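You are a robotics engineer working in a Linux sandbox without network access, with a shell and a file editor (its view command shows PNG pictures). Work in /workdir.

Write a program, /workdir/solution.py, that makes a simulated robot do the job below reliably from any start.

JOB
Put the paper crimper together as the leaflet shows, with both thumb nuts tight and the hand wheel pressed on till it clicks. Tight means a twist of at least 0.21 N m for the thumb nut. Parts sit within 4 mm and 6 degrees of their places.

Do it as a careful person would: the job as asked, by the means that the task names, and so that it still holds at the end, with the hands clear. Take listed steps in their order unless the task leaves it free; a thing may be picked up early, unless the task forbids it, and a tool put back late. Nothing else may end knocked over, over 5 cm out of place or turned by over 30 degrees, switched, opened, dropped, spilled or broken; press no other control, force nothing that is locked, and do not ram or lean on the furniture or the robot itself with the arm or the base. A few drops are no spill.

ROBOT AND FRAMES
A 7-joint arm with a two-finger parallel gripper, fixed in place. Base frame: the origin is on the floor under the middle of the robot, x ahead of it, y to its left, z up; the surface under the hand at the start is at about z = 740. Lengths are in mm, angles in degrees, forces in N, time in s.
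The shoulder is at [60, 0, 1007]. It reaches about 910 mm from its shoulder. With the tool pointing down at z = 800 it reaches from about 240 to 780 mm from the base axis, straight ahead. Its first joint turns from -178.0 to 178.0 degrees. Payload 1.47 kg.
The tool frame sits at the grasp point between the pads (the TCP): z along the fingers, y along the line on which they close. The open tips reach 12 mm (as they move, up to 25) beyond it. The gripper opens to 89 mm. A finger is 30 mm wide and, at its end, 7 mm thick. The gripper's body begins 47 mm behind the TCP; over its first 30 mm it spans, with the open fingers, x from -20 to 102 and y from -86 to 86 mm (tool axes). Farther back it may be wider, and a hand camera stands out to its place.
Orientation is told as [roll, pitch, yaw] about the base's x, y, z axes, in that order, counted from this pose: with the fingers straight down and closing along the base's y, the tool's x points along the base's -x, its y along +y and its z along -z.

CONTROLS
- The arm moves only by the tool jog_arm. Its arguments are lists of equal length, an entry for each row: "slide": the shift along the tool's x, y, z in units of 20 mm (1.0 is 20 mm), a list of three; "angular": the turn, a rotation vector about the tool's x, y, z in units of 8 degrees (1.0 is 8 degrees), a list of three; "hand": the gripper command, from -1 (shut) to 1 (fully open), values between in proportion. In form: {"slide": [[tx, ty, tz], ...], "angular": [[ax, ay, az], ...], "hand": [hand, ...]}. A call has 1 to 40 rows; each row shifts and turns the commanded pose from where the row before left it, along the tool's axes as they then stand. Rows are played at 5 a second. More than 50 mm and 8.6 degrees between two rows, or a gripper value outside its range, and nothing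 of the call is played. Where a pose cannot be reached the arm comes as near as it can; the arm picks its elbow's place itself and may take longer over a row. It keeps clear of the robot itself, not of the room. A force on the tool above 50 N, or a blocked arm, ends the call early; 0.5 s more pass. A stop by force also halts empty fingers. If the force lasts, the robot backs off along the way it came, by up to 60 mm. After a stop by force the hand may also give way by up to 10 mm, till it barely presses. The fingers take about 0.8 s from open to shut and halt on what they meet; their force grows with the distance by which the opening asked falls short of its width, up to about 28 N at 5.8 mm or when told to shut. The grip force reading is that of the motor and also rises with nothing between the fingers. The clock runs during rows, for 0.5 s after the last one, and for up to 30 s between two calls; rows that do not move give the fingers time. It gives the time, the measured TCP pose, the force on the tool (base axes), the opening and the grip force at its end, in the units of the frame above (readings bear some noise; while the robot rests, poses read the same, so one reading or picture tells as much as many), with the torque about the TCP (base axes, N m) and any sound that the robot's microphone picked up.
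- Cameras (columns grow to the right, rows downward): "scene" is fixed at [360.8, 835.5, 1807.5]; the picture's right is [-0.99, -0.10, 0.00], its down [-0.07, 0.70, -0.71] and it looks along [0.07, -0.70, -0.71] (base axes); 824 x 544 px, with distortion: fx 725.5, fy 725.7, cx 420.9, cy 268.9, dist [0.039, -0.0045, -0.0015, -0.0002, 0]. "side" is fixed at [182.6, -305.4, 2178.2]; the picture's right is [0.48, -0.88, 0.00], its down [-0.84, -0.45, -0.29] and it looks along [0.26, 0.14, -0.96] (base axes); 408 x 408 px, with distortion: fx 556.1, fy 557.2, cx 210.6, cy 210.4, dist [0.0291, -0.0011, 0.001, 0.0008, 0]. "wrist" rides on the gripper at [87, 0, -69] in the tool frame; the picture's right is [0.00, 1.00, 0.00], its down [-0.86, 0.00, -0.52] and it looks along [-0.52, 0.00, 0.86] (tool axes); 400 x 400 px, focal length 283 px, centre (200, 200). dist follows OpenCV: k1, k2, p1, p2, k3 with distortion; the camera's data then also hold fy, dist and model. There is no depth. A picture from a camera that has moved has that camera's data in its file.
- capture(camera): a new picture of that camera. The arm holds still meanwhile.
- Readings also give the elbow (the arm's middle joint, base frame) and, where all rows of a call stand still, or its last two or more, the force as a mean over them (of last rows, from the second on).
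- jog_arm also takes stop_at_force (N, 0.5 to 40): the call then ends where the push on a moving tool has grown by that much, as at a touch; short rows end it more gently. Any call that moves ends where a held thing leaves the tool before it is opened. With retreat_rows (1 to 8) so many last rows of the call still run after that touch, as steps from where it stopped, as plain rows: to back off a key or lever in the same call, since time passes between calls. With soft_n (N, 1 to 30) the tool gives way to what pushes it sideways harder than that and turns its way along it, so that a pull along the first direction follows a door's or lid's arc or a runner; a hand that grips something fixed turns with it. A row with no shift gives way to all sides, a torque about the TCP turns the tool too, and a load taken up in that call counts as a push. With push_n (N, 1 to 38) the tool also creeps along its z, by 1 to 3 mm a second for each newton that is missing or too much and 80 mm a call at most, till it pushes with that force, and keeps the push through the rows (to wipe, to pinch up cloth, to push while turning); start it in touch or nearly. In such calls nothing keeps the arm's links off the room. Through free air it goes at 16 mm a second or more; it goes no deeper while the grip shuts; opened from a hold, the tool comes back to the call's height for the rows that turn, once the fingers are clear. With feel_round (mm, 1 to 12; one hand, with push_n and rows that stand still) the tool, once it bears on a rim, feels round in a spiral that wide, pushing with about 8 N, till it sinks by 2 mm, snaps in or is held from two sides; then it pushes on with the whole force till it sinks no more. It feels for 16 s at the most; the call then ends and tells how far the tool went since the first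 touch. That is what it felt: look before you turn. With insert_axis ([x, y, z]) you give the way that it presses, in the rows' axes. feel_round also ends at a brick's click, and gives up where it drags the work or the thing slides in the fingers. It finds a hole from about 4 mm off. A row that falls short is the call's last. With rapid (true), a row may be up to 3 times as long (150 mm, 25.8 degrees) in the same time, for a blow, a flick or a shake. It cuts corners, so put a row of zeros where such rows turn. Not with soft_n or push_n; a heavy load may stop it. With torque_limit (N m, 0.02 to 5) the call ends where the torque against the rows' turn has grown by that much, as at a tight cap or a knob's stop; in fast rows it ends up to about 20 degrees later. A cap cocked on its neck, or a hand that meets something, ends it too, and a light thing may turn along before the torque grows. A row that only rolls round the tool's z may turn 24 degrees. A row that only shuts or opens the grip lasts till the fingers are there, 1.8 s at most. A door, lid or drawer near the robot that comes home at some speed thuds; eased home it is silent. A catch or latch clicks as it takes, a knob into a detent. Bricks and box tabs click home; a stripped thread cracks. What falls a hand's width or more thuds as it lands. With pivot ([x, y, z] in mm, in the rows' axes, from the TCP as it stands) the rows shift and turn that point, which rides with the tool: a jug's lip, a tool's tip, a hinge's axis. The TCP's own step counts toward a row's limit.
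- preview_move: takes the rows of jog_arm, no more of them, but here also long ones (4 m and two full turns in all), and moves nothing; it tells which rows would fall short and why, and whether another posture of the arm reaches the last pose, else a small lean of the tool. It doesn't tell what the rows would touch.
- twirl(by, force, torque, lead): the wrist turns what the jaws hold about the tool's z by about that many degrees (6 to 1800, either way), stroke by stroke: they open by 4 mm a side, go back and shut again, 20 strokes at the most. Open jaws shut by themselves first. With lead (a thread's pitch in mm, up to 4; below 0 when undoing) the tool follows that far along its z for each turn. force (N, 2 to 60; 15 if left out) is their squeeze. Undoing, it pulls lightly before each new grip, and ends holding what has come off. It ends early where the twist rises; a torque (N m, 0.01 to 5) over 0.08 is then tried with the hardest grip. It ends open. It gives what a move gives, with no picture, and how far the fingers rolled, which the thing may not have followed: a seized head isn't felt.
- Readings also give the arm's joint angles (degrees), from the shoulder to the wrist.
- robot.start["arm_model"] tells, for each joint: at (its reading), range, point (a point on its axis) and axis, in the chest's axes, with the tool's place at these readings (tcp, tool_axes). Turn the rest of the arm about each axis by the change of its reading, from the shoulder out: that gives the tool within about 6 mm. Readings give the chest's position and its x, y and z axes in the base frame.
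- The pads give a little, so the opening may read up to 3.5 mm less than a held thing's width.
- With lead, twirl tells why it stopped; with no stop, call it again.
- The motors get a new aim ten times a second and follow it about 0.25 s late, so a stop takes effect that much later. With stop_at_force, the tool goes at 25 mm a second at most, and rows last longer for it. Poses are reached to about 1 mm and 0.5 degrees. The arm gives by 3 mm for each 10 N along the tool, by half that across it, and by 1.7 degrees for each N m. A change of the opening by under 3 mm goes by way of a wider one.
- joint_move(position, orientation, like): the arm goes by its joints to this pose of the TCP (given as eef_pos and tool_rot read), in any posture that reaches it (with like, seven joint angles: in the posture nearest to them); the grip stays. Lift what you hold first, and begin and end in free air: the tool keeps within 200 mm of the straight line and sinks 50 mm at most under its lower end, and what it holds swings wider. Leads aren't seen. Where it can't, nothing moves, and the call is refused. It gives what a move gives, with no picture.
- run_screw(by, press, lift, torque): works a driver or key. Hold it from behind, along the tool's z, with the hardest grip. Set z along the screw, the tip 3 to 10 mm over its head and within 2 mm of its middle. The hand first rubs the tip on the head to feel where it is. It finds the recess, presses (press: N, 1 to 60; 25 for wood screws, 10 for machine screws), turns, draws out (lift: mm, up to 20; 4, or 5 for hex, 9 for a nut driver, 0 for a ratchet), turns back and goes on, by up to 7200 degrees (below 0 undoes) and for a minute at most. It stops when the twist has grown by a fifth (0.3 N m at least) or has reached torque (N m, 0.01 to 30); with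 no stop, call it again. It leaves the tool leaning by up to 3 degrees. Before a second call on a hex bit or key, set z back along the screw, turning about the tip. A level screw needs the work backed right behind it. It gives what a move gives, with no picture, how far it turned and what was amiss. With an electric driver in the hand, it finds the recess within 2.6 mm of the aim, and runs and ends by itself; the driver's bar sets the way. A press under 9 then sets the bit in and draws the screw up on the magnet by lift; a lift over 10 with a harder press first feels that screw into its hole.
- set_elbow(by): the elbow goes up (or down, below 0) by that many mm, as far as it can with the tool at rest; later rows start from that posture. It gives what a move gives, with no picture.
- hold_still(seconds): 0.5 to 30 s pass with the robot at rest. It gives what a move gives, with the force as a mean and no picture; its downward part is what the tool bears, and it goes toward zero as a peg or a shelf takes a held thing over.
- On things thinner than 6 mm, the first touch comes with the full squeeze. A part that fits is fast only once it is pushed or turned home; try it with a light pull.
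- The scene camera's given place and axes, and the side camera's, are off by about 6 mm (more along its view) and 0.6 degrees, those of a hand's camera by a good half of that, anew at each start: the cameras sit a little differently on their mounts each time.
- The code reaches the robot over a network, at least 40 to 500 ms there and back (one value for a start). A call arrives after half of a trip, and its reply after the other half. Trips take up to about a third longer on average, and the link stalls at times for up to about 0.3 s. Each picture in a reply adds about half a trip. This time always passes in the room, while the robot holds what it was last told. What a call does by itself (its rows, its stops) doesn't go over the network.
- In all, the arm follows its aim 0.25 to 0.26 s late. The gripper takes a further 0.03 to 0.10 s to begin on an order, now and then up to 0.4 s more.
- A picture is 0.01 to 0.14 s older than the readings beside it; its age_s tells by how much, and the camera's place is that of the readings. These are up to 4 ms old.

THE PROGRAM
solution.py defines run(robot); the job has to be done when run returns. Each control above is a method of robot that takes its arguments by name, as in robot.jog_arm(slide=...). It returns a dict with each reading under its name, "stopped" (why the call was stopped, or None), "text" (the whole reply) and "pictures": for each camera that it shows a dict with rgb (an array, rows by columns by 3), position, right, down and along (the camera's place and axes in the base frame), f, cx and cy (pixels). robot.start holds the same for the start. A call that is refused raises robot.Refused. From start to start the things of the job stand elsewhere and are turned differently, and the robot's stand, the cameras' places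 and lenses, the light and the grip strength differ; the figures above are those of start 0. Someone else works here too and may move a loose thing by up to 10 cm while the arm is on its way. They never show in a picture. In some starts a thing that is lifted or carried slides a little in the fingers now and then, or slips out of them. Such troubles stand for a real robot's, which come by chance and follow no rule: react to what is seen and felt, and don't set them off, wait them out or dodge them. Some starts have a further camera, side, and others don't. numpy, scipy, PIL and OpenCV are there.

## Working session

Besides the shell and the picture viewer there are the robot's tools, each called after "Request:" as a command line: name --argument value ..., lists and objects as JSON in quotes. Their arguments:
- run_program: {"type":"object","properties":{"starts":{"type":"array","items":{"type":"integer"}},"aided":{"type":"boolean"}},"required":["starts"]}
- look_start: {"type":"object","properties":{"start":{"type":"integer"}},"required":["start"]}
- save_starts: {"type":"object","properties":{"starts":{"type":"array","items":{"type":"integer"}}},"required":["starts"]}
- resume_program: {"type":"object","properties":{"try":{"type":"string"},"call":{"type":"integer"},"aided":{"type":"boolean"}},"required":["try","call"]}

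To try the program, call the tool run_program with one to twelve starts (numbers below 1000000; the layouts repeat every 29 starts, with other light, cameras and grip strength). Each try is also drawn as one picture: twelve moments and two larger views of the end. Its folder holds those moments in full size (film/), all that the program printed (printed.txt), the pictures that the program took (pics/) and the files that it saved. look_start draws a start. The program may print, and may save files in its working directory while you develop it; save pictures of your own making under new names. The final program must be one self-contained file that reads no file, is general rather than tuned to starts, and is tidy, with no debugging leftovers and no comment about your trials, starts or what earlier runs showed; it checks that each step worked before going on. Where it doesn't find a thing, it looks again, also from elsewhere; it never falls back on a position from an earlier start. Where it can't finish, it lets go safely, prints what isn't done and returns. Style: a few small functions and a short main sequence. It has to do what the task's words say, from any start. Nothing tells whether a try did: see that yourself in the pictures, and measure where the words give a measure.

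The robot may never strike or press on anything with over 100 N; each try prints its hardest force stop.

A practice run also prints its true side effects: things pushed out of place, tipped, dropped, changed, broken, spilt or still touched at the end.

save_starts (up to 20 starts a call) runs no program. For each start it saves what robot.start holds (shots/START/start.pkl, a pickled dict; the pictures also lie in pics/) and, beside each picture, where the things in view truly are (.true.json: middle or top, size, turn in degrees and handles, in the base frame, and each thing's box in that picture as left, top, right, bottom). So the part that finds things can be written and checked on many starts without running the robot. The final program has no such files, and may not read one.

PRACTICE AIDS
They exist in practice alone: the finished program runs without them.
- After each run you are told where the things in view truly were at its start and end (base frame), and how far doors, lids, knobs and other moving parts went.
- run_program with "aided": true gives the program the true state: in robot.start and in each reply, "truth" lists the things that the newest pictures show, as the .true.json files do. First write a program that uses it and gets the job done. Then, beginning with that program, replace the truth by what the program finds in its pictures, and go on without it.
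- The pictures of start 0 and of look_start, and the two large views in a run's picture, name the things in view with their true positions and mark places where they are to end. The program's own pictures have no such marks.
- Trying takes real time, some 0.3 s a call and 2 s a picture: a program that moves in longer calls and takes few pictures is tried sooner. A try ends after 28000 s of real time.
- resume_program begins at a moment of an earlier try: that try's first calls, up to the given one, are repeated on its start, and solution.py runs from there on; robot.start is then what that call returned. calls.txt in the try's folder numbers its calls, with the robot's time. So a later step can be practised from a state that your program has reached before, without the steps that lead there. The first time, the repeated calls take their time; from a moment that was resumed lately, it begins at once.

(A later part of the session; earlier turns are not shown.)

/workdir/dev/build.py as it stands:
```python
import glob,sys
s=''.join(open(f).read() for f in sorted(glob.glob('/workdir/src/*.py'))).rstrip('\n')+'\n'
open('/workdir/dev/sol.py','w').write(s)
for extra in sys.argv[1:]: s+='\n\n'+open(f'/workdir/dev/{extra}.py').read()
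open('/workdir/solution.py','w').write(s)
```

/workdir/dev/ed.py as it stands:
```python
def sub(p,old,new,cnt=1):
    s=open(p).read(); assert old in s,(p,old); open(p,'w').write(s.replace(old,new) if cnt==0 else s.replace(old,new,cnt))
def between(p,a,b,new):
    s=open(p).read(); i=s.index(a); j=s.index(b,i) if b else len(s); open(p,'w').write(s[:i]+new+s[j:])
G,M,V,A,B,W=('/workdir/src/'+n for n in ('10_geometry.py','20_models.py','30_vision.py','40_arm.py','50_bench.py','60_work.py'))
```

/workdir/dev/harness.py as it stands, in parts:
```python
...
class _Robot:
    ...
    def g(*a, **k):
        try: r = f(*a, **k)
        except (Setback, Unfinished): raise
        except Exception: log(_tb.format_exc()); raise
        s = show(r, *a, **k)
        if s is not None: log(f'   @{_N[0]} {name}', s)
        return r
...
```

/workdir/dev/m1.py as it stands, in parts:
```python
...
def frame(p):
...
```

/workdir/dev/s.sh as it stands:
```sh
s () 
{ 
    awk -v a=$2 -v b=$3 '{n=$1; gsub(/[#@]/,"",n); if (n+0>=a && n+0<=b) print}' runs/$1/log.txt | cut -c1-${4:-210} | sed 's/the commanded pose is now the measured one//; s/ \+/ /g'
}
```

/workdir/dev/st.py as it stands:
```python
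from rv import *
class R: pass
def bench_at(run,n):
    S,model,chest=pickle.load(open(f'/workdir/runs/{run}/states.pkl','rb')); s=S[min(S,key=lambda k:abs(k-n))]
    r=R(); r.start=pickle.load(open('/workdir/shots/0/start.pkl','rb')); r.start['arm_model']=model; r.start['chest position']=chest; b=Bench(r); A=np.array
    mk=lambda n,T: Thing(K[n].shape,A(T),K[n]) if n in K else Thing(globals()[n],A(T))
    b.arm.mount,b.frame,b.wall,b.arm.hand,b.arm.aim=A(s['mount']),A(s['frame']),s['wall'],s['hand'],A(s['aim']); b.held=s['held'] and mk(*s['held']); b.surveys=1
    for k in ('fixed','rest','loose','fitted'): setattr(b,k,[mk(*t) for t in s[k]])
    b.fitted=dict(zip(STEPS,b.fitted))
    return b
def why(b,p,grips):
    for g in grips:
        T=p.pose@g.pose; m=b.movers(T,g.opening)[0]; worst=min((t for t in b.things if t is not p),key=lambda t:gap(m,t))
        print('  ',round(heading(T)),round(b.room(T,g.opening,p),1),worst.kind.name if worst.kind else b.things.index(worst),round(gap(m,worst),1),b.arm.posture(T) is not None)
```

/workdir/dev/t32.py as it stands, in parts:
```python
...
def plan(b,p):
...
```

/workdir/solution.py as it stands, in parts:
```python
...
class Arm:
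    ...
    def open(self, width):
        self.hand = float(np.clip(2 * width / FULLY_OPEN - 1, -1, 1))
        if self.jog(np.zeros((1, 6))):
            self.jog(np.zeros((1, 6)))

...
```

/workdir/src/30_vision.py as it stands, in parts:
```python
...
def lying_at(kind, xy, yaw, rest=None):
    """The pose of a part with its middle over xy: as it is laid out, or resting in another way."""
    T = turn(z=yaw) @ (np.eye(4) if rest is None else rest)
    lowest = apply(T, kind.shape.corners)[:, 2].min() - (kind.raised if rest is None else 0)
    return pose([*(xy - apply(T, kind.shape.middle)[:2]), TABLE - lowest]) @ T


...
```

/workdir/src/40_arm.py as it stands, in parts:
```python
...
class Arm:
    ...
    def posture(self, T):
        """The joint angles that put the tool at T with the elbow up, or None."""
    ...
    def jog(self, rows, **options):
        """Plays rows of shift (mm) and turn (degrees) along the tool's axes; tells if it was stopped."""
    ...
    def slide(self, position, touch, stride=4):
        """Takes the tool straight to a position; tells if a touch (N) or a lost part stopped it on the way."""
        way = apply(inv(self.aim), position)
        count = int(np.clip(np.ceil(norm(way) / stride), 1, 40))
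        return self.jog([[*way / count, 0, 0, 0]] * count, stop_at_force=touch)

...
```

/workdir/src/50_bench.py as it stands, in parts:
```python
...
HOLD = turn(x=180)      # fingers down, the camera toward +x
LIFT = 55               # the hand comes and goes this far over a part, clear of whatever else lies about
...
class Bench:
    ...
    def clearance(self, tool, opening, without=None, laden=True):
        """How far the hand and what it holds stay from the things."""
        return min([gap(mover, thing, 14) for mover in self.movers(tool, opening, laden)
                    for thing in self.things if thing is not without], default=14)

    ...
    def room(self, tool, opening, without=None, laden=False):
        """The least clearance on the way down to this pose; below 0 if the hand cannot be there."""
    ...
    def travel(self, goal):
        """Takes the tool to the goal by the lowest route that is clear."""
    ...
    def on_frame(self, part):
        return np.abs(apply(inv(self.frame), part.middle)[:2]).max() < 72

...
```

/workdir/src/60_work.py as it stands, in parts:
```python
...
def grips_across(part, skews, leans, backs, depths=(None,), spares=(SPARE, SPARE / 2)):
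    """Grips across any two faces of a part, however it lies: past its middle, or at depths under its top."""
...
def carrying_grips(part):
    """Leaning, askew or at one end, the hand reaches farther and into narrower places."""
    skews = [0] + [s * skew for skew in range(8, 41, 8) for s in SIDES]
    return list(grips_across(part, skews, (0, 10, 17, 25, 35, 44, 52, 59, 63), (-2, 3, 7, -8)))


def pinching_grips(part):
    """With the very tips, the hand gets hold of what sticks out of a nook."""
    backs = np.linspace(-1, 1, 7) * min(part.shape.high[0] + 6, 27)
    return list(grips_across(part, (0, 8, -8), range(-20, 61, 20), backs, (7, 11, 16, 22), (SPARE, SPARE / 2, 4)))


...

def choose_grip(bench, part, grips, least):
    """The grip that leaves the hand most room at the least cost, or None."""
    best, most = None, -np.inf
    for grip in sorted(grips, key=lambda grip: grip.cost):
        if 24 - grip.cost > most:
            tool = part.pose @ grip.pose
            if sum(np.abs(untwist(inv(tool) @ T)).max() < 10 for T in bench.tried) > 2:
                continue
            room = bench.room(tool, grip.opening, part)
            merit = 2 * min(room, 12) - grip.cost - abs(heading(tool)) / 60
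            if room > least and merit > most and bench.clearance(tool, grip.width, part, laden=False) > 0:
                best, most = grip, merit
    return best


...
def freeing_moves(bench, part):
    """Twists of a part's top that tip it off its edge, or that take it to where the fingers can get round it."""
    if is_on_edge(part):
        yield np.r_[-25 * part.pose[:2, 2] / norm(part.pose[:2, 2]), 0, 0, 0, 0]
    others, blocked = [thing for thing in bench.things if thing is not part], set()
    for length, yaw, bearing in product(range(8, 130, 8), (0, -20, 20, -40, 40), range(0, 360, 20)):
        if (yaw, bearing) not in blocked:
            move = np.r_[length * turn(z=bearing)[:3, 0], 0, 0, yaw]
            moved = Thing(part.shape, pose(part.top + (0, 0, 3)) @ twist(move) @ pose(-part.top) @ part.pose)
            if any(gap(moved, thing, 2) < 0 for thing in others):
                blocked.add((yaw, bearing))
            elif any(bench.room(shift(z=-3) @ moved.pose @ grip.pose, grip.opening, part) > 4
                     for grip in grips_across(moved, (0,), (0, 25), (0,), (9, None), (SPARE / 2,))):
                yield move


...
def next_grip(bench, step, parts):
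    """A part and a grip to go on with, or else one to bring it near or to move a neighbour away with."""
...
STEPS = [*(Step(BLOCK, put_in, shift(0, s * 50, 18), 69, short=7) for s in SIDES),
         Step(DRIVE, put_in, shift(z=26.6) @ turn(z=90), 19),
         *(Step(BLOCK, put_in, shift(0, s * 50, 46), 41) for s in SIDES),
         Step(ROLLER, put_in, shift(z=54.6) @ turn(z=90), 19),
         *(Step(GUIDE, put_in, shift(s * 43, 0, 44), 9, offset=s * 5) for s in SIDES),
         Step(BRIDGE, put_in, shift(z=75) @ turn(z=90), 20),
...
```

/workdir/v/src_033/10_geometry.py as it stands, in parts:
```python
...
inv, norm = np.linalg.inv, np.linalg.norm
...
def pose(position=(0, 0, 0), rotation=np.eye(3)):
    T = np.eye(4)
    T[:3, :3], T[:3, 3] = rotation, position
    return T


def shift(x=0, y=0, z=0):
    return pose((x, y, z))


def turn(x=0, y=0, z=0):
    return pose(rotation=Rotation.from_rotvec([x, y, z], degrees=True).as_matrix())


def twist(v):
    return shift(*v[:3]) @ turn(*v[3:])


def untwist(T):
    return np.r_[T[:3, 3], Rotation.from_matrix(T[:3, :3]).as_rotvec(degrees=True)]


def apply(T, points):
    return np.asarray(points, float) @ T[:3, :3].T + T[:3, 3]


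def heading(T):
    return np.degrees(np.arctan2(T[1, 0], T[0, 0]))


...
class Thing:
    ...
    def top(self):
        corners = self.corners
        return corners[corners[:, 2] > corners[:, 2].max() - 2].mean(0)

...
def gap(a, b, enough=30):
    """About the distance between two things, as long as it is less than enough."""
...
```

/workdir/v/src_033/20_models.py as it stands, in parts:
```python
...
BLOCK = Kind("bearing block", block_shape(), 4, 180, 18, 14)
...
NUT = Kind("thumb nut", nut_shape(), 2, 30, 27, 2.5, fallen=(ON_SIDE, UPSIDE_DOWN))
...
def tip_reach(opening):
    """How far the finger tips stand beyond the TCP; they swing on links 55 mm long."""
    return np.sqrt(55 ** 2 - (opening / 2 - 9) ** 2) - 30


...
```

```bash
cd /workdir; python dev/build.py harness nook; python -c "import ast;ast.parse(open('solution.py').read())"
```

```text
(no output)
```

Request:
run_program --starts '[657,658,659,660,661,686,650,653]' --aided true

```text
start 657: the program ran to its end; ended at 1581 s after 725 calls; force stops 0; side effects: none; picture: runs/034_start657/film.png
truly, at the start (base frame, mm): bearing block middle [509.0, -78.0, 754.0], turned 86.0 degrees; bearing block middle [400.0, 229.0, 754.0], turned -169.0 degrees; bearing block middle [636.0, 171.0, 754.0], turned -53.0 degrees; bearing block middle [671.0, 270.0, 754.0], turned -19.0 degrees; drive roller middle [519.0, 233.0, 761.0], turned 180.0 degrees; top roller middle [583.0, 242.0, 761.0], turned 180.0 degrees; paper guide middle [559.0, -263.0, 748.0], turned 133.0 degrees; paper guide middle [773.0, -170.0, 748.0], turned -79.0 degrees; bridge plate middle [616.0, -130.0, 750.0], turned -136.0 degrees; thumb nut middle [807.0, -295.0, 747.0], turned -142.0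 degrees; thumb nut middle [471.0, -270.0, 747.0], turned -58.0 degrees; hand wheel middle [706.0, -227.0, 758.0], turned 94.0 degrees
truly, at the end (base frame, mm): bearing block middle [618.0, -10.0, 772.0], turned -90.0 degrees; bearing block middle [618.0, 91.0, 772.0], turned 90.0 degrees; bearing block middle [618.0, 91.0, 800.0], turned -90.0 degrees; bearing block middle [617.0, -11.0, 800.0], turned -90.0 degrees; drive roller middle [618.0, 29.0, 780.0], turned -180.0 degrees; top roller middle [618.0, 41.0, 808.0], turned 0.0 degrees; paper guide middle [661.0, 39.0, 792.0], turned 90.0 degrees; paper guide middle [575.0, 40.0, 792.0], turned -90.0 degrees; bridge plate middle [618.0, 40.0, 825.0], turned 90.0 degrees; thumb nut middle [597.0, 90.0, 842.0], turned -165.0 degrees; thumb nut middle [639.0, -10.0, 842.0], turned -108.0 degrees; hand wheel middle [618.0, -42.0, 780.0], turned 1.0 degrees; roller rest middle [550.0, 242.0, 751.0], turned -90.0 degrees
The paper crimper is put together.

start 658: the program ran to its end; ended at 632 s after 293 calls; force stops 0; side effects: none; picture: runs/034_start658/film.png
truly, at the start (base frame, mm): bearing block middle [691.0, -248.0, 754.0], turned 74.0 degrees; bearing block middle [719.0, 203.0, 754.0], turned -97.0 degrees; bearing block middle [663.0, -163.0, 754.0], turned 117.0 degrees; bearing block middle [717.0, -146.0, 754.0], turned -177.0 degrees; drive roller middle [504.0, 64.0, 761.0], turned -147.0 degrees; top roller middle [552.0, 107.0, 761.0], turned -147.0 degrees; paper guide middle [733.0, -19.0, 748.0], turned 104.0 degrees; paper guide middle [431.0, -305.0, 748.0], turned -9.0 degrees; bridge plate middle [379.0, -111.0, 750.0], turned 36.0 degrees; thumb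 nut middle [556.0, -258.0, 747.0], turned 88.0 degrees; thumb nut middle [504.0, -237.0, 747.0], turned 161.0 degrees; hand wheel middle [736.0, -300.0, 758.0], turned 69.0 degrees; roller rest middle [524.0, 89.0, 751.0], turned -57.0 degrees
truly, at the end (base frame, mm): bearing block middle [691.0, -248.0, 754.0], turned 74.0 degrees; bearing block middle [719.0, 203.0, 754.0], turned -97.0 degrees; bearing block middle [663.0, -163.0, 754.0], turned 117.0 degrees; bearing block middle [617.0, -31.0, 764.0], turned 64.0 degrees; drive roller middle [504.0, 64.0, 761.0], turned -147.0 degrees; top roller middle [552.0, 107.0, 761.0], turned -147.0 degrees; paper guide middle [733.0, -19.0, 748.0], turned 104.0 degrees; paper guide middle [431.0, -305.0, 748.0], turned -9.0 degrees; bridge plate middle [379.0, -111.0, 750.0], turned 36.0 degrees; thumb nut middle [556.0, -258.0, 747.0], turned 88.0 degrees; thumb nut middle [504.0, -237.0, 747.0], turned 161.0 degrees; hand wheel middle [736.0, -300.0, 758.0], turned 69.0 degrees; roller rest middle [524.0, 89.0, 751.0], turned -57.0 degrees; black straw middle [473.0, 313.0, 745.0], turned -91.0 degrees
Stopped: the bearing block could not be gripped.
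Not fitted: bearing block, bearing block, drive roller, bearing block, bearing block, top roller, paper guide, paper guide, bridge plate, thumb nut, thumb nut, hand wheel.

start 659: the program ran to its end; ended at 1579 s after 716 calls; force stops 0; side effects: none; picture: runs/034_start659/film.png
truly, at the start (base frame, mm): bearing block middle [778.0, 69.0, 754.0], turned -155.0 degrees; bearing block middle [619.0, 59.0, 754.0], turned -102.0 degrees; bearing block middle [619.0, -47.0, 754.0], turned 34.0 degrees; bearing block middle [675.0, 70.0, 754.0], turned -125.0 degrees; drive roller middle [483.0, -20.0, 761.0], turned -148.0 degrees; top roller middle [532.0, 22.0, 761.0], turned -148.0 degrees; paper guide middle [422.0, -148.0, 748.0], turned 109.0 degrees; paper guide middle [634.0, -345.0, 748.0], turned 58.0 degrees; bridge plate middle [494.0, -372.0, 750.0], turned -147.0 degrees; thumb nut middle [499.0, -248.0, 747.0], turned 16.0 degrees; thumb nut middle [752.0, -506.0, 747.0], turned -103.0 degrees; hand wheel middle [719.0, -428.0, 758.0], turned 99.0 degrees; roller rest middle [504.0, 5.0, 751.0], turned -58.0 degrees; black straw middle [473.0, 213.0, 745.0], turned -91.0 degrees; black straw middle [520.0, 221.0, 745.0], turned -88.0 degrees; blue straw middle [567.0, 215.0, 745.0], turned -91.0 degrees
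truly, at the end (base frame, mm): bearing block middle [618.0, -211.0, 800.0], turned 90.0 degrees; bearing block middle [618.0, -211.0, 772.0], turned -90.0 degrees; bearing block middle [618.0, -109.0, 772.0], turned 90.0 degrees; bearing block middle [618.0, -109.0, 800.0], turned -90.0 degrees; drive roller middle [618.0, -172.0, 780.0], turned -180.0 degrees; top roller middle [619.0, -162.0, 808.0], turned -180.0 degrees; paper guide middle [662.0, -160.0, 792.0], turned 90.0 degrees; paper guide middle [576.0, -160.0, 792.0], turned 90.0 degrees; bridge plate middle [619.0, -161.0, 825.0], turned 90.0 degrees; thumb nut middle [639.0, -210.0, 842.0], turned -163.0 degrees; thumb nut middle [597.0, -110.0, 842.0], turned -105.0 degrees; hand wheel middle [618.0, -243.0, 780.0], turned 1.0 degrees; roller rest middle [504.0, 5.0, 751.0], turned -58.0 degrees; black straw middle [473.0, 213.0, 745.0], turned -91.0 degrees; black straw middle [520.0, 221.0, 745.0], turned -88.0 degrees; blue straw middle [567.0, 215.0, 745.0], turned -91.0 degrees
The paper crimper is put together.

start 660: the program ran to its end; ended at 1671 s after 678 calls; force stops 0; side effects: none; picture: runs/034_start660/film.png
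truly, at the start (base frame, mm): bearing block middle [519.0, -110.0, 754.0], turned -63.0 degrees; bearing block middle [576.0, -102.0, 754.0], turned 41.0 degrees; bearing block middle [584.0, -210.0, 754.0], turned 123.0 degrees; bearing block middle [419.0, -41.0, 754.0], turned 151.0 degrees; drive roller middle [610.0, 58.0, 761.0], turned 166.0 degrees; top roller middle [674.0, 52.0, 761.0], turned 166.0 degrees; paper guide middle [605.0, -327.0, 748.0], turned -44.0 degrees; paper guide middle [772.0, -476.0, 748.0], turned -57.0 degrees; bridge plate middle [653.0, -428.0, 750.0], turned -166.0 degrees; thumb nut middle [680.0, -268.0, 747.0], turned -58.0 degrees; thumb nut middle [498.0, -239.0, 747.0], turned -103.0 degrees; hand wheel middle [884.0, -291.0, 758.0], turned 128.0 degrees; roller rest middle [642.0, 60.0, 751.0], turned -104.0 degrees
truly, at the end (base frame, mm): bearing block middle [668.0, -60.0, 772.0], turned -91.0 degrees; bearing block middle [669.0, -60.0, 800.0], turned -90.0 degrees; bearing block middle [668.0, -160.0, 800.0], turned -90.0 degrees; bearing block middle [668.0, -160.0, 772.0], turned -90.0 degrees; drive roller middle [668.0, -120.0, 780.0], turned 180.0 degrees; top roller middle [669.0, -111.0, 808.0], turned 0.0 degrees; paper guide middle [712.0, -110.0, 792.0], turned -90.0 degrees; paper guide middle [626.0, -110.0, 792.0], turned -90.0 degrees; bridge plate middle [669.0, -110.0, 825.0], turned 90.0 degrees; thumb nut middle [647.0, -60.0, 842.0], turned -100.0 degrees; thumb nut middle [758.0, -103.0, 747.0], turned -45.0 degrees; hand wheel middle [884.0, -291.0, 758.0], turned 128.0 degrees; roller rest middle [643.0, 60.0, 751.0], turned -104.0 degrees; black straw middle [523.0, 263.0, 745.0],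 turned -91.0 degrees; black straw middle [570.0, 271.0, 745.0], turned -88.0 degrees; blue straw middle [617.0, 265.0, 745.0], turned -91.0 degrees
Stopped: the thumb nut could not be gripped.
Not fitted: thumb nut, hand wheel.

start 661: the program ran to its end; ended at 1925 s after 790 calls; force stops 0; side effects: none; picture: runs/034_start661/film.png
truly, at the start (base frame, mm): bearing block middle [539.0, -35.0, 754.0], turned 46.0 degrees; bearing block middle [625.0, -148.0, 754.0], turned -57.0 degrees; bearing block middle [774.0, -108.0, 754.0], turned -164.0 degrees; bearing block middle [479.0, 0.0, 754.0], turned 160.0 degrees; drive roller middle [593.0, 179.0, 761.0], turned 158.0 degrees; top roller middle [656.0, 163.0, 761.0], turned 158.0 degrees; paper guide middle [717.0, -176.0, 748.0], turned 130.0 degrees; paper guide middle [603.0, -294.0, 748.0], turned 100.0 degrees; bridge plate middle [476.0, -162.0, 750.0], turned 74.0 degrees; thumb nut middle [678.0, -332.0, 747.0], turned 12.0 degrees; thumb nut middle [765.0, -42.0, 747.0], turned 4.0 degrees; hand wheel middle [794.0, -210.0, 758.0], turned 106.0 degrees
truly, at the end (base frame, mm): bearing block middle [668.0, -60.0, 772.0], turned 90.0 degrees; bearing block middle [669.0, 41.0, 800.0], turned 90.0 degrees; bearing block middle [669.0, -59.0, 800.0], turned 90.0 degrees; bearing block middle [668.0, 41.0, 772.0], turned 90.0 degrees; drive roller middle [668.0, -21.0, 780.0], turned -180.0 degrees; top roller middle [669.0, -9.0, 808.0], turned 0.0 degrees; paper guide middle [626.0, -10.0, 792.0], turned 90.0 degrees; paper guide middle [711.0, -9.0, 792.0], turned 90.0 degrees; bridge plate middle [669.0, -10.0, 825.0], turned -90.0 degrees; thumb nut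 middle [647.0, 40.0, 842.0], turned -8.0 degrees; thumb nut middle [689.0, -60.0, 842.0], turned 16.0 degrees; hand wheel middle [668.0, -92.0, 780.0], turned 178.0 degrees; roller rest middle [626.0, 176.0, 751.0], turned -112.0 degrees
The paper crimper is put together.

start 686: the program ran to its end; ended at 1707 s after 680 calls; force stops 0; side effects: none; picture: runs/034_start686/film.png
truly, at the start (base frame, mm): bearing block middle [509.0, -78.0, 754.0], turned 86.0 degrees; bearing block middle [400.0, 229.0, 754.0], turned -169.0 degrees; bearing block middle [636.0, 171.0, 754.0], turned -53.0 degrees; bearing block middle [671.0, 270.0, 754.0], turned -19.0 degrees; drive roller middle [519.0, 233.0, 761.0], turned 180.0 degrees; top roller middle [583.0, 242.0, 761.0], turned 180.0 degrees; paper guide middle [559.0, -263.0, 748.0], turned 133.0 degrees; paper guide middle [773.0, -170.0, 748.0], turned -79.0 degrees; bridge plate middle [616.0, -130.0, 750.0], turned -136.0 degrees; thumb nut middle [807.0, -295.0, 747.0], turned -142.0 degrees; thumb nut middle [471.0, -270.0, 747.0], turned -58.0 degrees; hand wheel middle [706.0, -227.0, 758.0], turned 94.0 degrees; roller rest middle [550.0, 243.0, 751.0], turned -90.0 degrees; black straw middle [473.0, 413.0, 745.0], turned -91.0 degrees; black straw middle [520.0, 421.0, 745.0], turned -88.0 degrees
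truly, at the end (base frame, mm): bearing block middle [618.0, -10.0, 772.0], turned 90.0 degrees; bearing block middle [618.0, 91.0, 772.0], turned -90.0 degrees; bearing block middle [618.0, 91.0, 800.0], turned -90.0 degrees; bearing block middle [619.0, -10.0, 800.0], turned -90.0 degrees; drive roller middle [618.0, 28.0, 780.0], turned -180.0 degrees; top roller middle [618.0, 40.0, 808.0], turned 0.0 degrees; paper guide middle [662.0, 40.0, 792.0], turned 90.0 degrees; paper guide middle [576.0, 40.0, 792.0], turned -90.0 degrees; bridge plate middle [619.0, 40.0, 825.0], turned 90.0 degrees; thumb nut middle [597.0, 90.0, 842.0], turned 167.0 degrees; thumb nut middle [639.0, -10.0, 842.0], turned 16.0 degrees; hand wheel middle [618.0, -42.0, 780.0], turned 179.0 degrees; roller rest middle [550.0, 243.0, 751.0], turned -90.0 degrees
The paper crimper is put together.

start 650: the program ran to its end; ended at 1515 s after 774 calls; force stops 0; side effects: none; picture: runs/034_start650/film.png
truly, at the start (base frame, mm): bearing block middle [350.0, 301.0, 754.0], turned 173.0 degrees; bearing block middle [433.0, 176.0, 754.0], turned 70.0 degrees; bearing block middle [671.0, 278.0, 754.0], turned 142.0 degrees; bearing block middle [697.0, 367.0, 754.0], turned -118.0 degrees; drive roller middle [527.0, 340.0, 761.0], turned 174.0 degrees; top roller middle [592.0, 343.0, 761.0], turned 174.0 degrees; paper guide middle [558.0, 3.0, 748.0], turned -176.0 degrees; paper guide middle [549.0, -88.0, 748.0], turned -24.0 degrees; bridge plate middle [411.0, 67.0, 750.0], turned 139.0 degrees; thumb nut middle [675.0, 26.0, 747.0], turned -34.0 degrees; thumb nut middle [714.0, -43.0, 747.0], turned -4.0 degrees; hand wheel middle [596.0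, -169.0, 758.0], turned 69.0 degrees; black straw middle [473.0, 513.0, 745.0], turned -91.0 degrees
truly, at the end (base frame, mm): bearing block middle [618.0, 90.0, 772.0], turned -90.0 degrees; bearing block middle [618.0, 191.0, 772.0], turned 90.0 degrees; bearing block middle [618.0, 191.0, 800.0], turned 90.0 degrees; bearing block middle [618.0, 90.0, 800.0], turned -90.0 degrees; drive roller middle [618.0, 128.0, 780.0], turned 180.0 degrees; top roller middle [618.0, 139.0, 808.0], turned 0.0 degrees; paper guide middle [575.0, 140.0, 792.0], turned -90.0 degrees; paper guide middle [662.0, 140.0, 792.0], turned -90.0 degrees; bridge plate middle [618.0, 140.0, 825.0], turned 90.0 degrees; thumb nut middle [639.0, 90.0, 842.0], turned 41.0 degrees; thumb nut middle [597.0, 190.0, 842.0], turned -75.0 degrees; hand wheel middle [618.0, 58.0, 780.0], turned 8.0 degrees
The paper crimper is put together.

start 653: the program ran to its end; ended at 2120 s after 906 calls; force stops 0; side effects: none; picture: runs/034_start653/film.png
truly, at the start (base frame, mm): bearing block middle [726.0, -254.0, 754.0], turned -24.0 degrees; bearing block middle [721.0, 69.0, 754.0], turned 82.0 degrees; bearing block middle [775.0, 92.0, 754.0], turned -97.0 degrees; bearing block middle [447.0, 4.0, 754.0], turned 92.0 degrees; drive roller middle [580.0, 104.0, 761.0], turned -176.0 degrees; top roller middle [643.0, 118.0, 761.0], turned -176.0 degrees; paper guide middle [502.0, -249.0, 748.0], turned 96.0 degrees; paper guide middle [776.0, -48.0, 748.0], turned 118.0 degrees; bridge plate middle [495.0, -119.0, 750.0], turned -124.0 degrees; thumb nut middle [646.0, -3.0, 747.0], turned -48.0 degrees; thumb nut middle [673.0, -260.0, 747.0], turned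 -91.0 degrees; hand wheel middle [671.0, -351.0, 758.0], turned 92.0 degrees
truly, at the end (base frame, mm): bearing block middle [668.0, -59.0, 800.0], turned -90.0 degrees; bearing block middle [668.0, -160.0, 772.0], turned 90.0 degrees; bearing block middle [668.0, -161.0, 800.0], turned 90.0 degrees; bearing block middle [668.0, -59.0, 772.0], turned 90.0 degrees; drive roller middle [668.0, -122.0, 780.0], turned -180.0 degrees; top roller middle [668.0, -112.0, 808.0], turned -180.0 degrees; paper guide middle [712.0, -110.0, 792.0], turned 90.0 degrees; paper guide middle [626.0, -110.0, 792.0], turned -90.0 degrees; bridge plate middle [668.0, -110.0, 825.0], turned -90.0 degrees; thumb nut middle [689.0, -160.0, 842.0], turned -143.0 degrees; thumb nut middle [647.0, -60.0, 842.0], turned -165.0 degrees; hand wheel middle [668.0, -192.0, 780.0], turned 1.0 degrees; roller rest middle [610.0, 117.0, 751.0], turned -86.0 degrees; black straw middle [523.0, 263.0, 745.0], turned -91.0 degrees; black straw middle [570.0, 271.0, 745.0], turned -88.0 degrees; blue straw middle [617.0, 265.0, 745.0], turned -91.0 degrees
The paper crimper is put together.
```

```bash
cd /workdir; rm -rf v/src_034; cp -r src v/src_034; python dev/sum.py 034 | grep -v "recheck\|STRAY" | sed 's/@[0-9]* //; s/  */ /g' | cut -c1-80 | awk '!/^[0-9]/{c[$0]++; if(c[$0]==1) o[++n]=$0; next} {for(i=1;i<=n;i++) printf "%s x%d;", o[i], c[o[i]]; n=0; delete c; print ""; print} END{for(i=1;i<=n;i++) printf "%s x%d;", o[i], c[o[i]]}' | sed 's/bearing //g; s/thumb //g; s/hand //g; s/ x1;/;/g' | cut -c1-620
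```

```text
650(L12) t1515 fitted 12 setdowns 5 The paper crimper is put together.
 DROPPED block at [5. 9.] from 16; DROPPED block at [8. 7.] from 16; the drive roller has slid in the fingers; the block is no longer there; the paper guide has slid in the fingers; the bridge plate has not come up; DROPPED nut at [88. 16.] from 2; DROPPED nut at [ 88. -15.] from 2; DROPPED wheel at [95. 27.] from 2;
653(L15) t2120 fitted 12 setdowns 9 The paper crimper is put together.
 DROPPED block at [ 7. -10.] from 16; the block has not come up; the block has slid in the fingers; the held thing left the tool; the commanded pose is now the measured one x2; the bridge plate is no longer there; DROPPED nut at [86. -5.] from 2; #634 heard: thud ; the nut is no longer there; DROPPED wheel at [ 95. -19.] from 34;
657(L19) t1581 fitted 12 setdowns 7 The paper crimper is put together.
 DROPPED block at [ -0. -12.] from 16; DROPPED block at [-0. 20.] from 16; the fingers met something beside the block; DROPPED nut at [ 88. -24.] from 26; DROPPED nut at [ 87. -16.] from 26; nudge TIPOVER nut True [ 87. -16. -0. 0. 0. 16.]; the nut could not be gripped; DROPPED wheel at [ 98. -29.] from 22;
658(L20) t632 fitted 0 setdowns 1 Stopped: the block could not be grippe
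Not fitted: block, block, drive roller, beari; DROPPED block at [-10. 6.] from 20; #75 heard: thud ; the held thing left the tool; the commanded pose is now the measured one x2; the fingers missed the block; #189 heard: thud stopped: the held thing left the tool ; nudge TIPOVER block False [ -6. 17. 19. 19. 88. 131.] x10; the block could not be gripped x10;
659(L21) t1579 fitted 12 setdowns 8 The paper crimper is put together.
 DROPPED block at [-14. -5.] from 32; nudge TIPOVER block True [-15. -6. 10. -0. 0. 90.]; the block could not be gripped; DROPPED nut at [90. 3.] from 26; nudge TIPOVER nut True [86. 6. 0. -0. 0. 11.]; the nut could not be gripped x2; DROPPED nut at [92. 14.] from 26; nudge TIPOVER nut True [76. -0. 13. 81. 47. 47.]; DROPPED wheel at [96. 22.] from 10;
660(L22) t1671 fitted 10 setdowns 4 Stopped: the nut could not be gripped.
Not fitted: nut, wheel.; DROPPED block at [12. 17.] from 28; the block is no longer there; DROPPED block at [ 4. -2.] from 16; DROPPED nut at [ 89. -11.] from 26; DROPPED nut at [91. 7.] from 26; nudge TIPOVER nut False [90. 8. -0. -0. 0. 28.] x13; the nut could not be gripped x13;
661(L23) t1925 fitted 12 setdowns 8 The paper crimper is put together.
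 DROPPED block at [ 6. -21.] from 16; the fingers met something beside the block; #152 feel; the block has slid in the fingers; DROPPED nut at [ 87. -31.] from 18; no nut is to be seen; DROPPED nut at [88. 9.] from 2; DROPPED wheel at [100. -7.] from 14;
686(L19) t1707 fitted 12 setdowns 5 The paper crimper is put together.
 DROPPED block at [ -5. -14.] from 16; DROPPED block at [4. 3.] from 16; DROPPED nut at [ 87. -14.] from 26; nudge TIPOVER nut True [ 86. -12. 0. -0. 0. 12.]; the nut could not be gripped; the fingers missed the nut; DROPPED nut at [ 91. -34.] from 22; DROPPED wheel at [97. 34.] from 10;
```

```bash
cd /workdir; grep -c DROPPED runs/034_*/log.txt | cut -d: -f2 | paste -sd+ | bc; . dev/s.sh; s 034_start658 36 205 175 | grep -v note_parts | grep -v "None$" | grep -v "^#.*joint err.*w[0-9.]* $" | grep -v "ROUND\|sits_in\|w89\|clear way" | grep -v "^#.*stop_at_force': \(15\|5\)}.*w[0-9.]* $" | sed 's/bearing block//; s/choose_grip//' | cut -c1-150; cat dev/t32.py | head -20
```

```text
 @48 find_stray STRAY  spot [ -9. -30. 26.] -> [ -8. -27. 24.] up 0.00 s0.75 TRUE err [-0.3 -0.3 0.2] tilt 90
 @48   [609.7 -72.8 763.7 88.1 89.6 0.4] of 3369 -> (array([609.8, -80.1, 795.7, -0.4, -0. , 92.3]), 18, 3.4)
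#49 t110 jog_a 1x[0. 0. 0.] w22 -> [653.3, -20.0, 910.2] [0.1, -0.1, -143.1] F[-0.3, 0.3, 0.1] w22.4 
 @65 recheck True  [609.8 -72.9 763.7 88.1 89.6 0.2] up 0 TRUE err [-0.3 -0.1 0.2] tilt 90
#66 t134 jog_a 1x[0. 0. 0.] w22 -> [597.4, -33.3, 910.3] [0.0, -0.2, -76.1] F[-0.4, 0.4, 0.1] w22.2 
#72 t145 jog_a 1x[0. 0. 0.] w0 -> [610.3, -80.1, 795.6] [-0.3, 0.2, 92.2] F[-0.4, 0.0, 1.1] w18.4 
#75 t150 joint err [ 0. 0.5 -0.2] -> [606.2, -174.6, 880.0] [0.2, 0.0, 79.9] F[0.3, 0.6, -0.7] w18.2 heard: thud 
#76 t151 joint err [-1.3 0.1 4.4] -> [604.9, -175.0, 845.2] [0.7, -0.1, 79.9] F[-0.7, -0.3, -0.2] w0.0 stopped: the held thing left the tool 
 @76 !!!!! SETBACK the held thing left the tool; 
#77 t152 jog_a 1x[0. 0. 0.] w9 -> [605.0, -174.8, 846.0] [0.6, -0.1, 79.9] F[-0.4, -0.2, 0.2] w8.2 
 @89   [ 606.5 -185.9 753.9 101. 90. 0. ] of 6 -> (array([ 601.9, -209.7, 769.9, 0. , 58. , -101. ]), 18, 13.8)
#90 t173 jog_a 1x[0. 0. 0.] w32 -> [591.3, -121.7, 909.8] [0.2, 0.0, -76.1] F[-0.5, 0.8, 0.2] w31.8 
 @105 recheck True  [ 606.5 -185.7 754. 101.3 90. 0. ] up -0 TRUE err [ 0.3 -0.6 0. ] tilt 90
#106 t198 jog_a 1x[0. 0. 0.] w32 -> [638.4, -156.8, 909.7] [0.1, -0.1, -129.1] F[-0.7, -0.6, 0.8] w32.1 
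#111 t206 jog_a 1x[0. 0. 0.] w0 -> [601.7, -210.0, 770.2] [0.2, 58.1, -101.2] F[-0.4, 0.6, 0.6] w18.3 
#117 t218 jog_a 10x[21.2 0. 33.9] w0 {'stop_at_force': 4} -> [620.5, -201.6, 787.0] [0.0, -32.1, -160.1] F[0.2, 0.7, -0.7] w18.3 
#118 t220 jog_a 8x[ 8.2 0. 13.1] w0 {'stop_at_force': 3} -> [620.1, -201.1, 771.5] [0.0, -32.0, -160.1] F[-0.5, 0.1, -1.4] w18.3 
#119 t222 jog_a 1x[0. 0. 0.] w32 -> [620.2, -201.1, 771.5] [0.1, -32.0, -160.1] F[0.9, -0.4, -0.5] w31.7 
 @120 set_down ----- SETDOWN  [ 605. -206.8 740. 0. 0. -160. ]
 @120   [ 605. -206.8 740. 0. 0. -160. ] of 4 -> (array([ 605. , -206.8, 779. , 0. , 0. , -160. ]), 18, 14.0)
#121 t225 jog_a 1x[0. 0. 0.] w32 -> [620.4, -201.9, 826.7] [0.1, -32.0, -160.1] F[0.1, -1.3, 0.8] w31.7 
 @136 recheck True  [ 605. -206.6 740. 0. -0. -160.1] up 1 TRUE err [-0. -0.4 0. ] tilt 0
#137 t250 jog_a 1x[0. 0. 0.] w32 -> [639.7, -163.3, 910.1] [0.1, 0.0, -129.0] F[0.1, -0.2, 0.6] w32.1 
#142 t257 jog_a 1x[0. 0. 0.] w0 -> [605.5, -206.8, 778.5] [-0.1, -0.2, -159.9] F[-0.2, -0.4, -0.1] w0.0 
#143 t258 jog_a 1x[0. 0. 0.] w32 -> [605.5, -206.8, 778.5] [-0.1, -0.2, -159.9] F[0.0, 0.9, 0.9] w31.8 
 @143 !!!!! SETBACK the fingers missed the 
 @157   [ 538.4 -172.8 740. -0. 0. 18.8] of 4 -> (array([ 538.4, -172.8, 779. , -0. , 0. , 18.8]), 18, 9.3)
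#158 t285 jog_a 1x[0. 0. 0.] w32 -> [640.3, -163.9, 909.9] [-0.1, 0.0, -129.0] F[-0.2, 0.0, 0.5] w32.4 
 @176 recheck True  [ 538.4 -172.8 740. 0. -0. 18.8] up 1 TRUE err [-0.4 -0.2 -0. ] tilt 0
#177 t318 jog_a 1x[0. 0. 0.] w32 -> [567.9, -126.4, 910.0] [0.1, -0.1, -121.9] F[-0.1, -0.9, 0.3] w31.5 
#184 t330 jog_a 1x[0. 0. 0.] w0 -> [538.5, -172.7, 778.5] [0.2, 0.0, 18.8] F[0.6, -0.1, -0.6] w18.4 
 @185 note_hold True  [ 0.16 -0.27 24.5 ] s0.67 TRUE [ 0.6 -0.6 24.6] tilt 0
 @185 fetch ----- holds 
#189 t339 joint err [-0.1 0.3 -0.6] -> [617.8, -9.7, 905.9] [0.1, 0.0, -179.8] F[-0.2, -0.3, -0.6] w0.0 heard: thud stopped: the held thing left the t
 @189 !!!!! SETBACK the held thing left the tool; 
#190 t340 jog_a 1x[0. 0. 0.] w9 -> [618.3, -10.9, 905.8] [0.1, 0.0, -179.8] F[-0.6, 0.2, 0.2] w8.0 
 @200 find_stray STRAY  spot [-0. 38. 38.] -> [-0. 29. 24.] up 0.38 s0.76 TRUE err [-0.6 -0.3 -0. ] tilt 67
 @200 nudge TIPOVER  False [ -6. 17. 19. 19. 88. 131.]
 @200 !!!!! SETBACK the  could not be gripped
from st import *
import sol, time
class Stop(Exception): pass
def plan(b,p):
    top=pose(p.top); t=time.time()
    tools = [turn(z=yaw) @ shift(x, y, tip_reach(0)) @ HOLD for x, y, yaw in product((0, -8, 8), (0, -5, 5), range(0, 360, 30))]
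    tools = [tool for tool in tools if b.room(top @ tool, 0, p) > 2]; n=0
    for move in freeing_moves(b,p) if tools else ():
        n+=1
        for tool in tools:
            if all(b.room(top @ twist(move * share) @ tool, 0, p) > 2 for share in (1, .75, .5, .25)):
                return f'OK tools {len(tools)} move#{n} {move.round()} tool {untwist(tool@HOLD).round()} {time.time()-t:.0f}s'
    return f'NONE tools {len(tools)} moves {n} {time.time()-t:.0f}s'
if __name__=='__main__':
    b=bench_at('025_start309',9999)
    b.fitted={s:Thing(s.kind.shape,b.frame@s.seat,s.kind) for s in STEPS[:10]}; b.loose=[]
    p=Thing(NUT.shape,lying_at(NUT,np.array([707,18.]),81,UPSIDE_DOWN),NUT); b.loose.append(p)
    print(plan(b,p))
    for run,n in (('025_start304',99),('025_start308',45),('017_start170',330)):
        b=bench_at(run,n); P=[t for t in b.loose if b.on_frame(t)]bash: bc: command not found
```

```bash
cd /workdir/dev; grep -h DROPPED ../runs/034_*/log.txt | wc -l; cat > t44.py <<'E'
from t32 import *
b=bench_at('034_start658',201); p=[t for t in b.loose if b.on_frame(t)][0]; print((inv(b.frame)@p.pose)[:3,:3],b.caution)
print(plan(b,p))
t=time.time()
for name,G in (('carry',carrying_grips(p)),('pinch',pinching_grips(p)),('skewpinch',list(grips_across(p,(16,-16,24,-24,32,-32),range(-20,61,20),np.linspace(-20,20,7),(7,11,16,22),(7,4))))):
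    R=[(b.room(p.pose@g.pose,g.opening,p),g) for g in G]; r,g=max(R,key=lambda a:a[0]); print(name,len(G),sum(a[0]>0 for a in R),round(r,1),untwist(inv(b.frame)@p.pose@g.pose@HOLD).round(),round(g.width),round(g.opening),round(g.cost),f'{time.time()-t:.0f}s')
b=bench_at('034_start660',9999); p=[t for t in b.loose if t.kind is NUT][0]; print(apply(inv(b.frame),b.fixed[2].pose[:3,3]),plan(b,p)); top=pose(p.top)
for lean in (0,5,10,15,20,25):
    T=[turn(z=heading(np.c_[p.top[:2]-(60,0)]))@turn(y=-lean)@turn(z=yaw)@shift(x,y,tip_reach(0))@HOLD for x,y,yaw in product((0,-8,8),(0,-5,5),range(0,360,30))]
    print(lean,max(b.room(top@t,0,p) for t in T),max(b.clearance(top@t,0,p) for t in T),b.arm.posture(shift(z=55)@top@T[0]))
E
python t44.py
```

```text
31
[[-0.9  -0.17  0.4 ]
 [ 0.43 -0.34  0.83]
 [-0.01  0.92  0.38]] 0
NONE tools 0 moves 0 0s
carry 2980 0 -1 [  -1.   27.   39.    0.   -1. -116.] 28 42 5 8s
pinch 2829 0 -1 [  -0.   30.   58.   21.   12. -114.] 28 42 19 15s
skewpinch 2856 2 0.4 [ -1.  23.  52.   0.  -1. -92.] 28 43 32 22s
[116.15  68.13  -0.  ] NONE tools 14 moves 19 25s
0 5.199972042399537 5.199972042399537 [-8.35 59.9   0.   47.29  0.01 72.8  -0.01]
5 3.7457045850166466 3.7457045850166466 [-8.35 51.95  0.   62.73  0.01 60.32 -0.01]
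10 1.7272081027076531 1.7272081027076531 [-8.35 46.69  0.   73.6   0.01 49.71 -0.02]
15 1.166894996696378 1.166894996696378 [-8.35 42.83  0.   82.32  0.02 39.85 -0.02]
20 -1 -3.8568593457177656 [-8.35 39.99  0.   89.65  0.02 30.36 -0.02]
25 -1 -4.816226992456521 [-8.35 38.06  0.   95.82  0.02 21.12 -0.03]
```

```bash
cd /workdir/dev; cat > /tmp/e.py <<'E'
import sys; sys.path.insert(0,'/workdir/dev')
from ed import *
between(W,"def nudge(bench, part):","def next_grip",'''def dragging_path(bench, part):
    """Poses of the tool along which the shut finger tips, resting on a part, can drag it free; or None."""
    top = pose(part.top)
    tools = [shift(*(part.middle - part.top)[:2] * share) @ turn(z=yaw) @ shift(x, y, tip_reach(0)) @ HOLD
             for x, y, share, yaw in product((0, -8, 8, -13, 13), (0, -5, 5), (0, 1), range(0, 360, 15))]
    tools = [tool for tool in tools if bench.room(top @ tool, 0, part) > 2]
    for move in freeing_moves(bench, part) if tools else ():
        for tool in tools:
            path = [top @ twist(move * share) @ tool for share in np.linspace(0, 1, 21)]
            if all(bench.room(T, 0, part) > 2 for T in path[:0:-5]):
                return path
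    return None


def nudge(bench, part):
    """Presses the shut finger tips lightly on a part that they cannot grip, and drags it along."""
    arm, bench.caution = bench.arm, 0
    if path := dragging_path(bench, part):
        arm.open(0)
        bench.travel(shift(z=LIFT) @ path[0])
        bench.loose.remove(part)
        if arm.slide(path[0][:3, 3] - (0, 0, 11), touch=2):
            arm.jog([untwist(inv(a) @ b) for a, b in pairwise(path)], push_n=4)


''')
E
python /tmp/e.py; python build.py >/dev/null; cat > t45.py <<'E'
from st import *
import time
def plan(b,p):
    t=time.time(); P=dragging_path(b,p); f=lambda T: untwist(inv(b.frame)@T@HOLD)[[0,1,2,5]].round()
    return (f'OK {f(P[0])} -> {f(P[-1])}' if P else 'NONE')+f' {time.time()-t:.0f}s'
if __name__=='__main__':
    b=bench_at('034_start658',201); p=[t for t in b.loose if b.on_frame(t)][0]; print(plan(b,p))
    b=bench_at('034_start660',9999); p=[t for t in b.loose if t.kind is NUT][0]; print(plan(b,p), heading(b.fixed[2].pose))
    print([m[[0,1,5]].round().astype(int).tolist() for m in freeing_moves(b,p)])
E
python t45.py
```

```text
NONE 7s
NONE 39s 13.068363624544592
[[13, -71, -20], [14, -79, -20], [15, -87, -20], [15, -87, 20], [17, -95, 0], [17, -95, -20], [17, -95, 20], [18, -102, 0], [18, -102, -20], [18, -102, 20], [19, -110, 0], [19, -110, -20], [19, -110, 20], [21, -118, 0], [21, -118, -20], [21, -118, 20], [22, -126, 0], [22, -126, -20], [22, -126, -40]]
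```

```bash
cd /workdir/dev; cat > t46.py <<'E'
from t45 import *
def tools_of(b,part):
    top=pose(part.top)
    tools = [shift(*(part.middle - part.top)[:2] * share) @ turn(z=yaw) @ shift(x, y, tip_reach(0)) @ HOLD
             for x, y, share, yaw in product((0, -8, 8, -13, 13), (0, -5, 5), (0, 1), range(0, 360, 15))]
    return top,[tool for tool in tools if b.room(top @ tool, 0, part) > 2]
b=bench_at('034_start658',201); p=[t for t in b.loose if b.on_frame(t)][0]; top,T=tools_of(b,p); M=list(freeing_moves(b,p)); print(apply(inv(b.frame),p.top),len(T),len(M),M[:3])
print([round(gap(Thing(p.shape,shift(0,-d,3)@p.pose),b.fixed[0],2),1) for d in (0,8,16,24,32)])
for d in (8,16,24,32,40):
    q=Thing(p.shape,shift(0,-d,0)@p.pose,BLOCK); print(d,[round(b.room(q.pose@g.pose,g.opening,p),1) for g in grips_across(q,(0,),(0,25),(0,),(9,None),(7,))])
b=bench_at('034_start660',9999); p=[t for t in b.loose if t.kind is NUT][0]; top,T=tools_of(b,p); m=np.array([13,-71,0,0,0,-20.])
for t in T[:40:8]: print(untwist(t@HOLD).round(),[(round(b.room(top@twist(m*s)@t,0,p),1),round(b.clearance(top@twist(m*s)@t,0,p),1)) for s in (0,.25,.5,.75,1)])
E
python t46.py
```

```text
[ 3.23 37.15 37.55] 21 0 []
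[1.1, 2.0, 2.0, 2.0, 2.0]
8 [-1, -1, -1, -1, -1, -1, -1, -1, -1, -1, -1, -1, -1, -1]
16 [-1, -1, -1, -1, -1, -1, -1, -1, -1, -1, -1, -1, -1, -1]
24 [1.5, -1, -1, -1, 1.5, -1, -1, -1, -1, -1, -1, -1, -1, -1]
32 [1.5, -1, -1, -1, 1.5, -1, -1, -1, -1, -1, -1, -1, -1, -1]
40 [-1, -1, -1, -1, -1, -1, -1, -1, -1, -1, -1, -1, -1, -1]
[ 5. -1. 24. -0. -0. 75.] [(2.8, 2.8), (4.7, 4.7), (-1, 3.7), (-1, -0.4), (-1, -4.0)]
[   4.   -3.   24.   -0.    0. -120.] [(2.9, 2.9), (5.0, 5.0), (-1, 5.2), (-1, 5.2), (-1, 13.1)]
[  5.   0.  24.  -0.   0. -90.] [(5.2, 5.2), (4.9, 5.2), (-1, 5.2), (-1, 5.2), (-1, 10.8)]
[  8.  -4.  24.  -0.  -0. 120.] [(5.2, 5.2), (-1, 5.2), (-1, 5.2), (-1, 12.5), (-1, 14.0)]
[   7.    6.   24.   -0.    0. -105.] [(4.1, 4.1), (-1, 5.2), (-1, 5.2), (-1, 5.2), (-1, 14.0)]
```

```bash
cd /workdir/dev; cat > /tmp/e.py <<'E'
import sys; sys.path.insert(0,'/workdir/dev')
from ed import *
sub(W,"""    for length, yaw, bearing in product(range(8, 130, 8), (0, -20, 20, -40, 40), range(0, 360, 20)):
        if (yaw, bearing) not in blocked:""","""    for least, length, yaw, bearing in product((4, 1), range(8, 130, 8), (0, -20, 20, -40, 40), range(0, 360, 20)):
        if length < blocked.get((yaw, bearing), np.inf):""")
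sub(W,"if thing is not part], set()","if thing is not part], {}")
sub(W,"blocked.add((yaw, bearing))","blocked[yaw, bearing] = length")
sub(W,"grip.opening, part) > 4\n","grip.opening, part) > least\n")
sub(W,"""    top = pose(part.top)
    tools = [shift(*(part.middle - part.top)[:2] * share) @ turn(z=yaw)""","""    top, lean = pose(part.top), turn(y=-4 * (norm(part.top[:2]) > 720))      # leaning, the hand reaches farther
    tools = [shift(*(part.middle - part.top)[:2] * share) @ lean @ turn(z=yaw)""")
E
python /tmp/e.py; python build.py; python t45.py | cut -c1-200
```

```text
OK [-5. 21. 62. 90.] -> [ -3.  12.  62. 110.] 7s
OK [ 94.   2.  40. -45.] -> [105. -70.  40. -65.] 20s 13.068363624544592
[[13, -71, -20], [14, -79, -20], [15, -87, -20], [15, -87, 20], [17, -95, 0], [17, -95, -20], [17, -95, 20], [18, -102, 0], [18, -102, -20], [18, -102, 20], [19, -110, 0], [19, -110, -20], [19, -110, 
```

```bash
cd /workdir/dev; cat > t47.py <<'E'
from t45 import *
import sys
rng=np.random.default_rng(int(sys.argv[1])); run=sys.argv[2]; T0=time.time(); KS=eval(sys.argv[3])
b=bench_at(run,9999); b.rest=[]
while time.time()-T0<420:
    k=rng.choice(KS); step=STEPS[k]; kind=step.kind
    b.fitted={s:Thing(s.kind.shape,b.frame@s.seat,s.kind) for s in STEPS[:k]}
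    for _ in range(2000):
        b.loose=[]
        rests=(None,*kind.fallen); rest=rests[rng.integers(len(rests))]
        xy=apply(b.frame,[*rng.uniform((-68,-72),(68,72)),0])[:2]
        p=Thing(kind.shape,shift(z=10.3)@lying_at(kind,xy,rng.uniform(0,360),rest),kind)
        if all(gap(p,t)>0 for t in b.things): break
    b.loose=[p]; t=time.time()
    _,g=next_grip(b,step,[p])
    print(k,apply(inv(b.frame),p.middle).round(),p.pose[2,:3].round(),round(heading(p.pose)),'GRIP' if g else 'NOGRIP '+plan(b,p),f'{time.time()-t:.0f}s',flush=True)
E
(timeout 560 python t47.py 1 034_start658 "[0,1]" > /tmp/a.txt 2>&1 & timeout 560 python t47.py 2 034_start660 "[3,4]" > /tmp/b.txt 2>&1; wait); for f in /tmp/a.txt /tmp/b.txt; do echo $(wc -l < $f) total $(grep -c NOGRIP $f) nogrip $(grep -c NONE $f) none; grep NOGRIP $f | cut -c1-120 | head -12; done
```

```text
50 total 12 nogrip 0 none
1 [ 18. -17.  24.] [0. 0. 1.] -99 NOGRIP OK [ 18. -17.  63.  75.] -> [  3. -12.  63.  75.] 5s 15s
1 [-22.   6.  24.] [0. 0. 1.] 71 NOGRIP OK [-22.   6.  63.  75.] -> [-6.  6. 63. 95.] 5s 16s
1 [17. 28. 24.] [0. 0. 1.] -172 NOGRIP OK [17. 20. 63. 90.] -> [-1.  4. 63. 90.] 25s 37s
1 [-16. -17.  24.] [ 0.  0. -1.] -179 NOGRIP OK [-16. -17.  63.  90.] -> [ -1. -12.  63.  70.] 37s 47s
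1 [-17.  18.  24.] [-1.  0.  0.] 179 NOGRIP OK [-17.  18.  62.  90.] -> [-1. 18. 62. 90.] 5s 19s
0 [-8. 19. 19.] [0. 1. 0.] 137 NOGRIP OK [ -1.  13.  53. 105.] -> [ 1. 10. 53. 65.] 10s 23s
1 [-16.  16.  19.] [0. 1. 0.] 90 NOGRIP OK [-15.  16.  53.  90.] -> [ 1. 16. 53. 90.] 10s 25s
1 [-3. 20. 24.] [0. 0. 1.] 138 NOGRIP OK [ -1.  12.  63. 105.] -> [-8.  5. 63. 65.] 5s 17s
1 [-13. -21.  24.] [-1.  0.  0.] -9 NOGRIP OK [-13. -21.  62.  90.] -> [ -1. -11.  62.  90.] 6s 20s
0 [-15.   5.  19.] [0. 1. 0.] 57 NOGRIP OK [-15.   5.  53.  60.] -> [  0.  10.  53. 100.] 12s 24s
0 [  8. -11.  24.] [-1.  0.  0.] -30 NOGRIP OK [  8. -11.  62.  75.] -> [ -0. -11.  62.  95.] 5s 19s
0 [-10.   5.  24.] [0. 0. 1.] 157 NOGRIP OK [-10.   5.  63. 105.] -> [-2.  5. 63. 65.] 12s 21s
78 total 4 nogrip 0 none
3 [-43. -43.  24.] [0. 0. 1.] -25 NOGRIP OK [-51. -43.  63.  -0.] -> [-52. -53.  63.  20.] 4s 18s
3 [ 50. -39.  19.] [0. 1. 0.] 91 NOGRIP OK [  56.  -35.   53. -150.] -> [  73.  -37.   53. -170.] 6s 26s
3 [-47. -40.  19.] [0. 1. 0.] -101 NOGRIP OK [-55. -40.  53. 180.] -> [ -68.  -51.   53. -140.] 6s 25s
3 [42. 33. 24.] [0. 0. 1.] 171 NOGRIP OK [ 52.  33.  63. 150.] -> [ 70.  49.  63. 150.] 5s 19s
```

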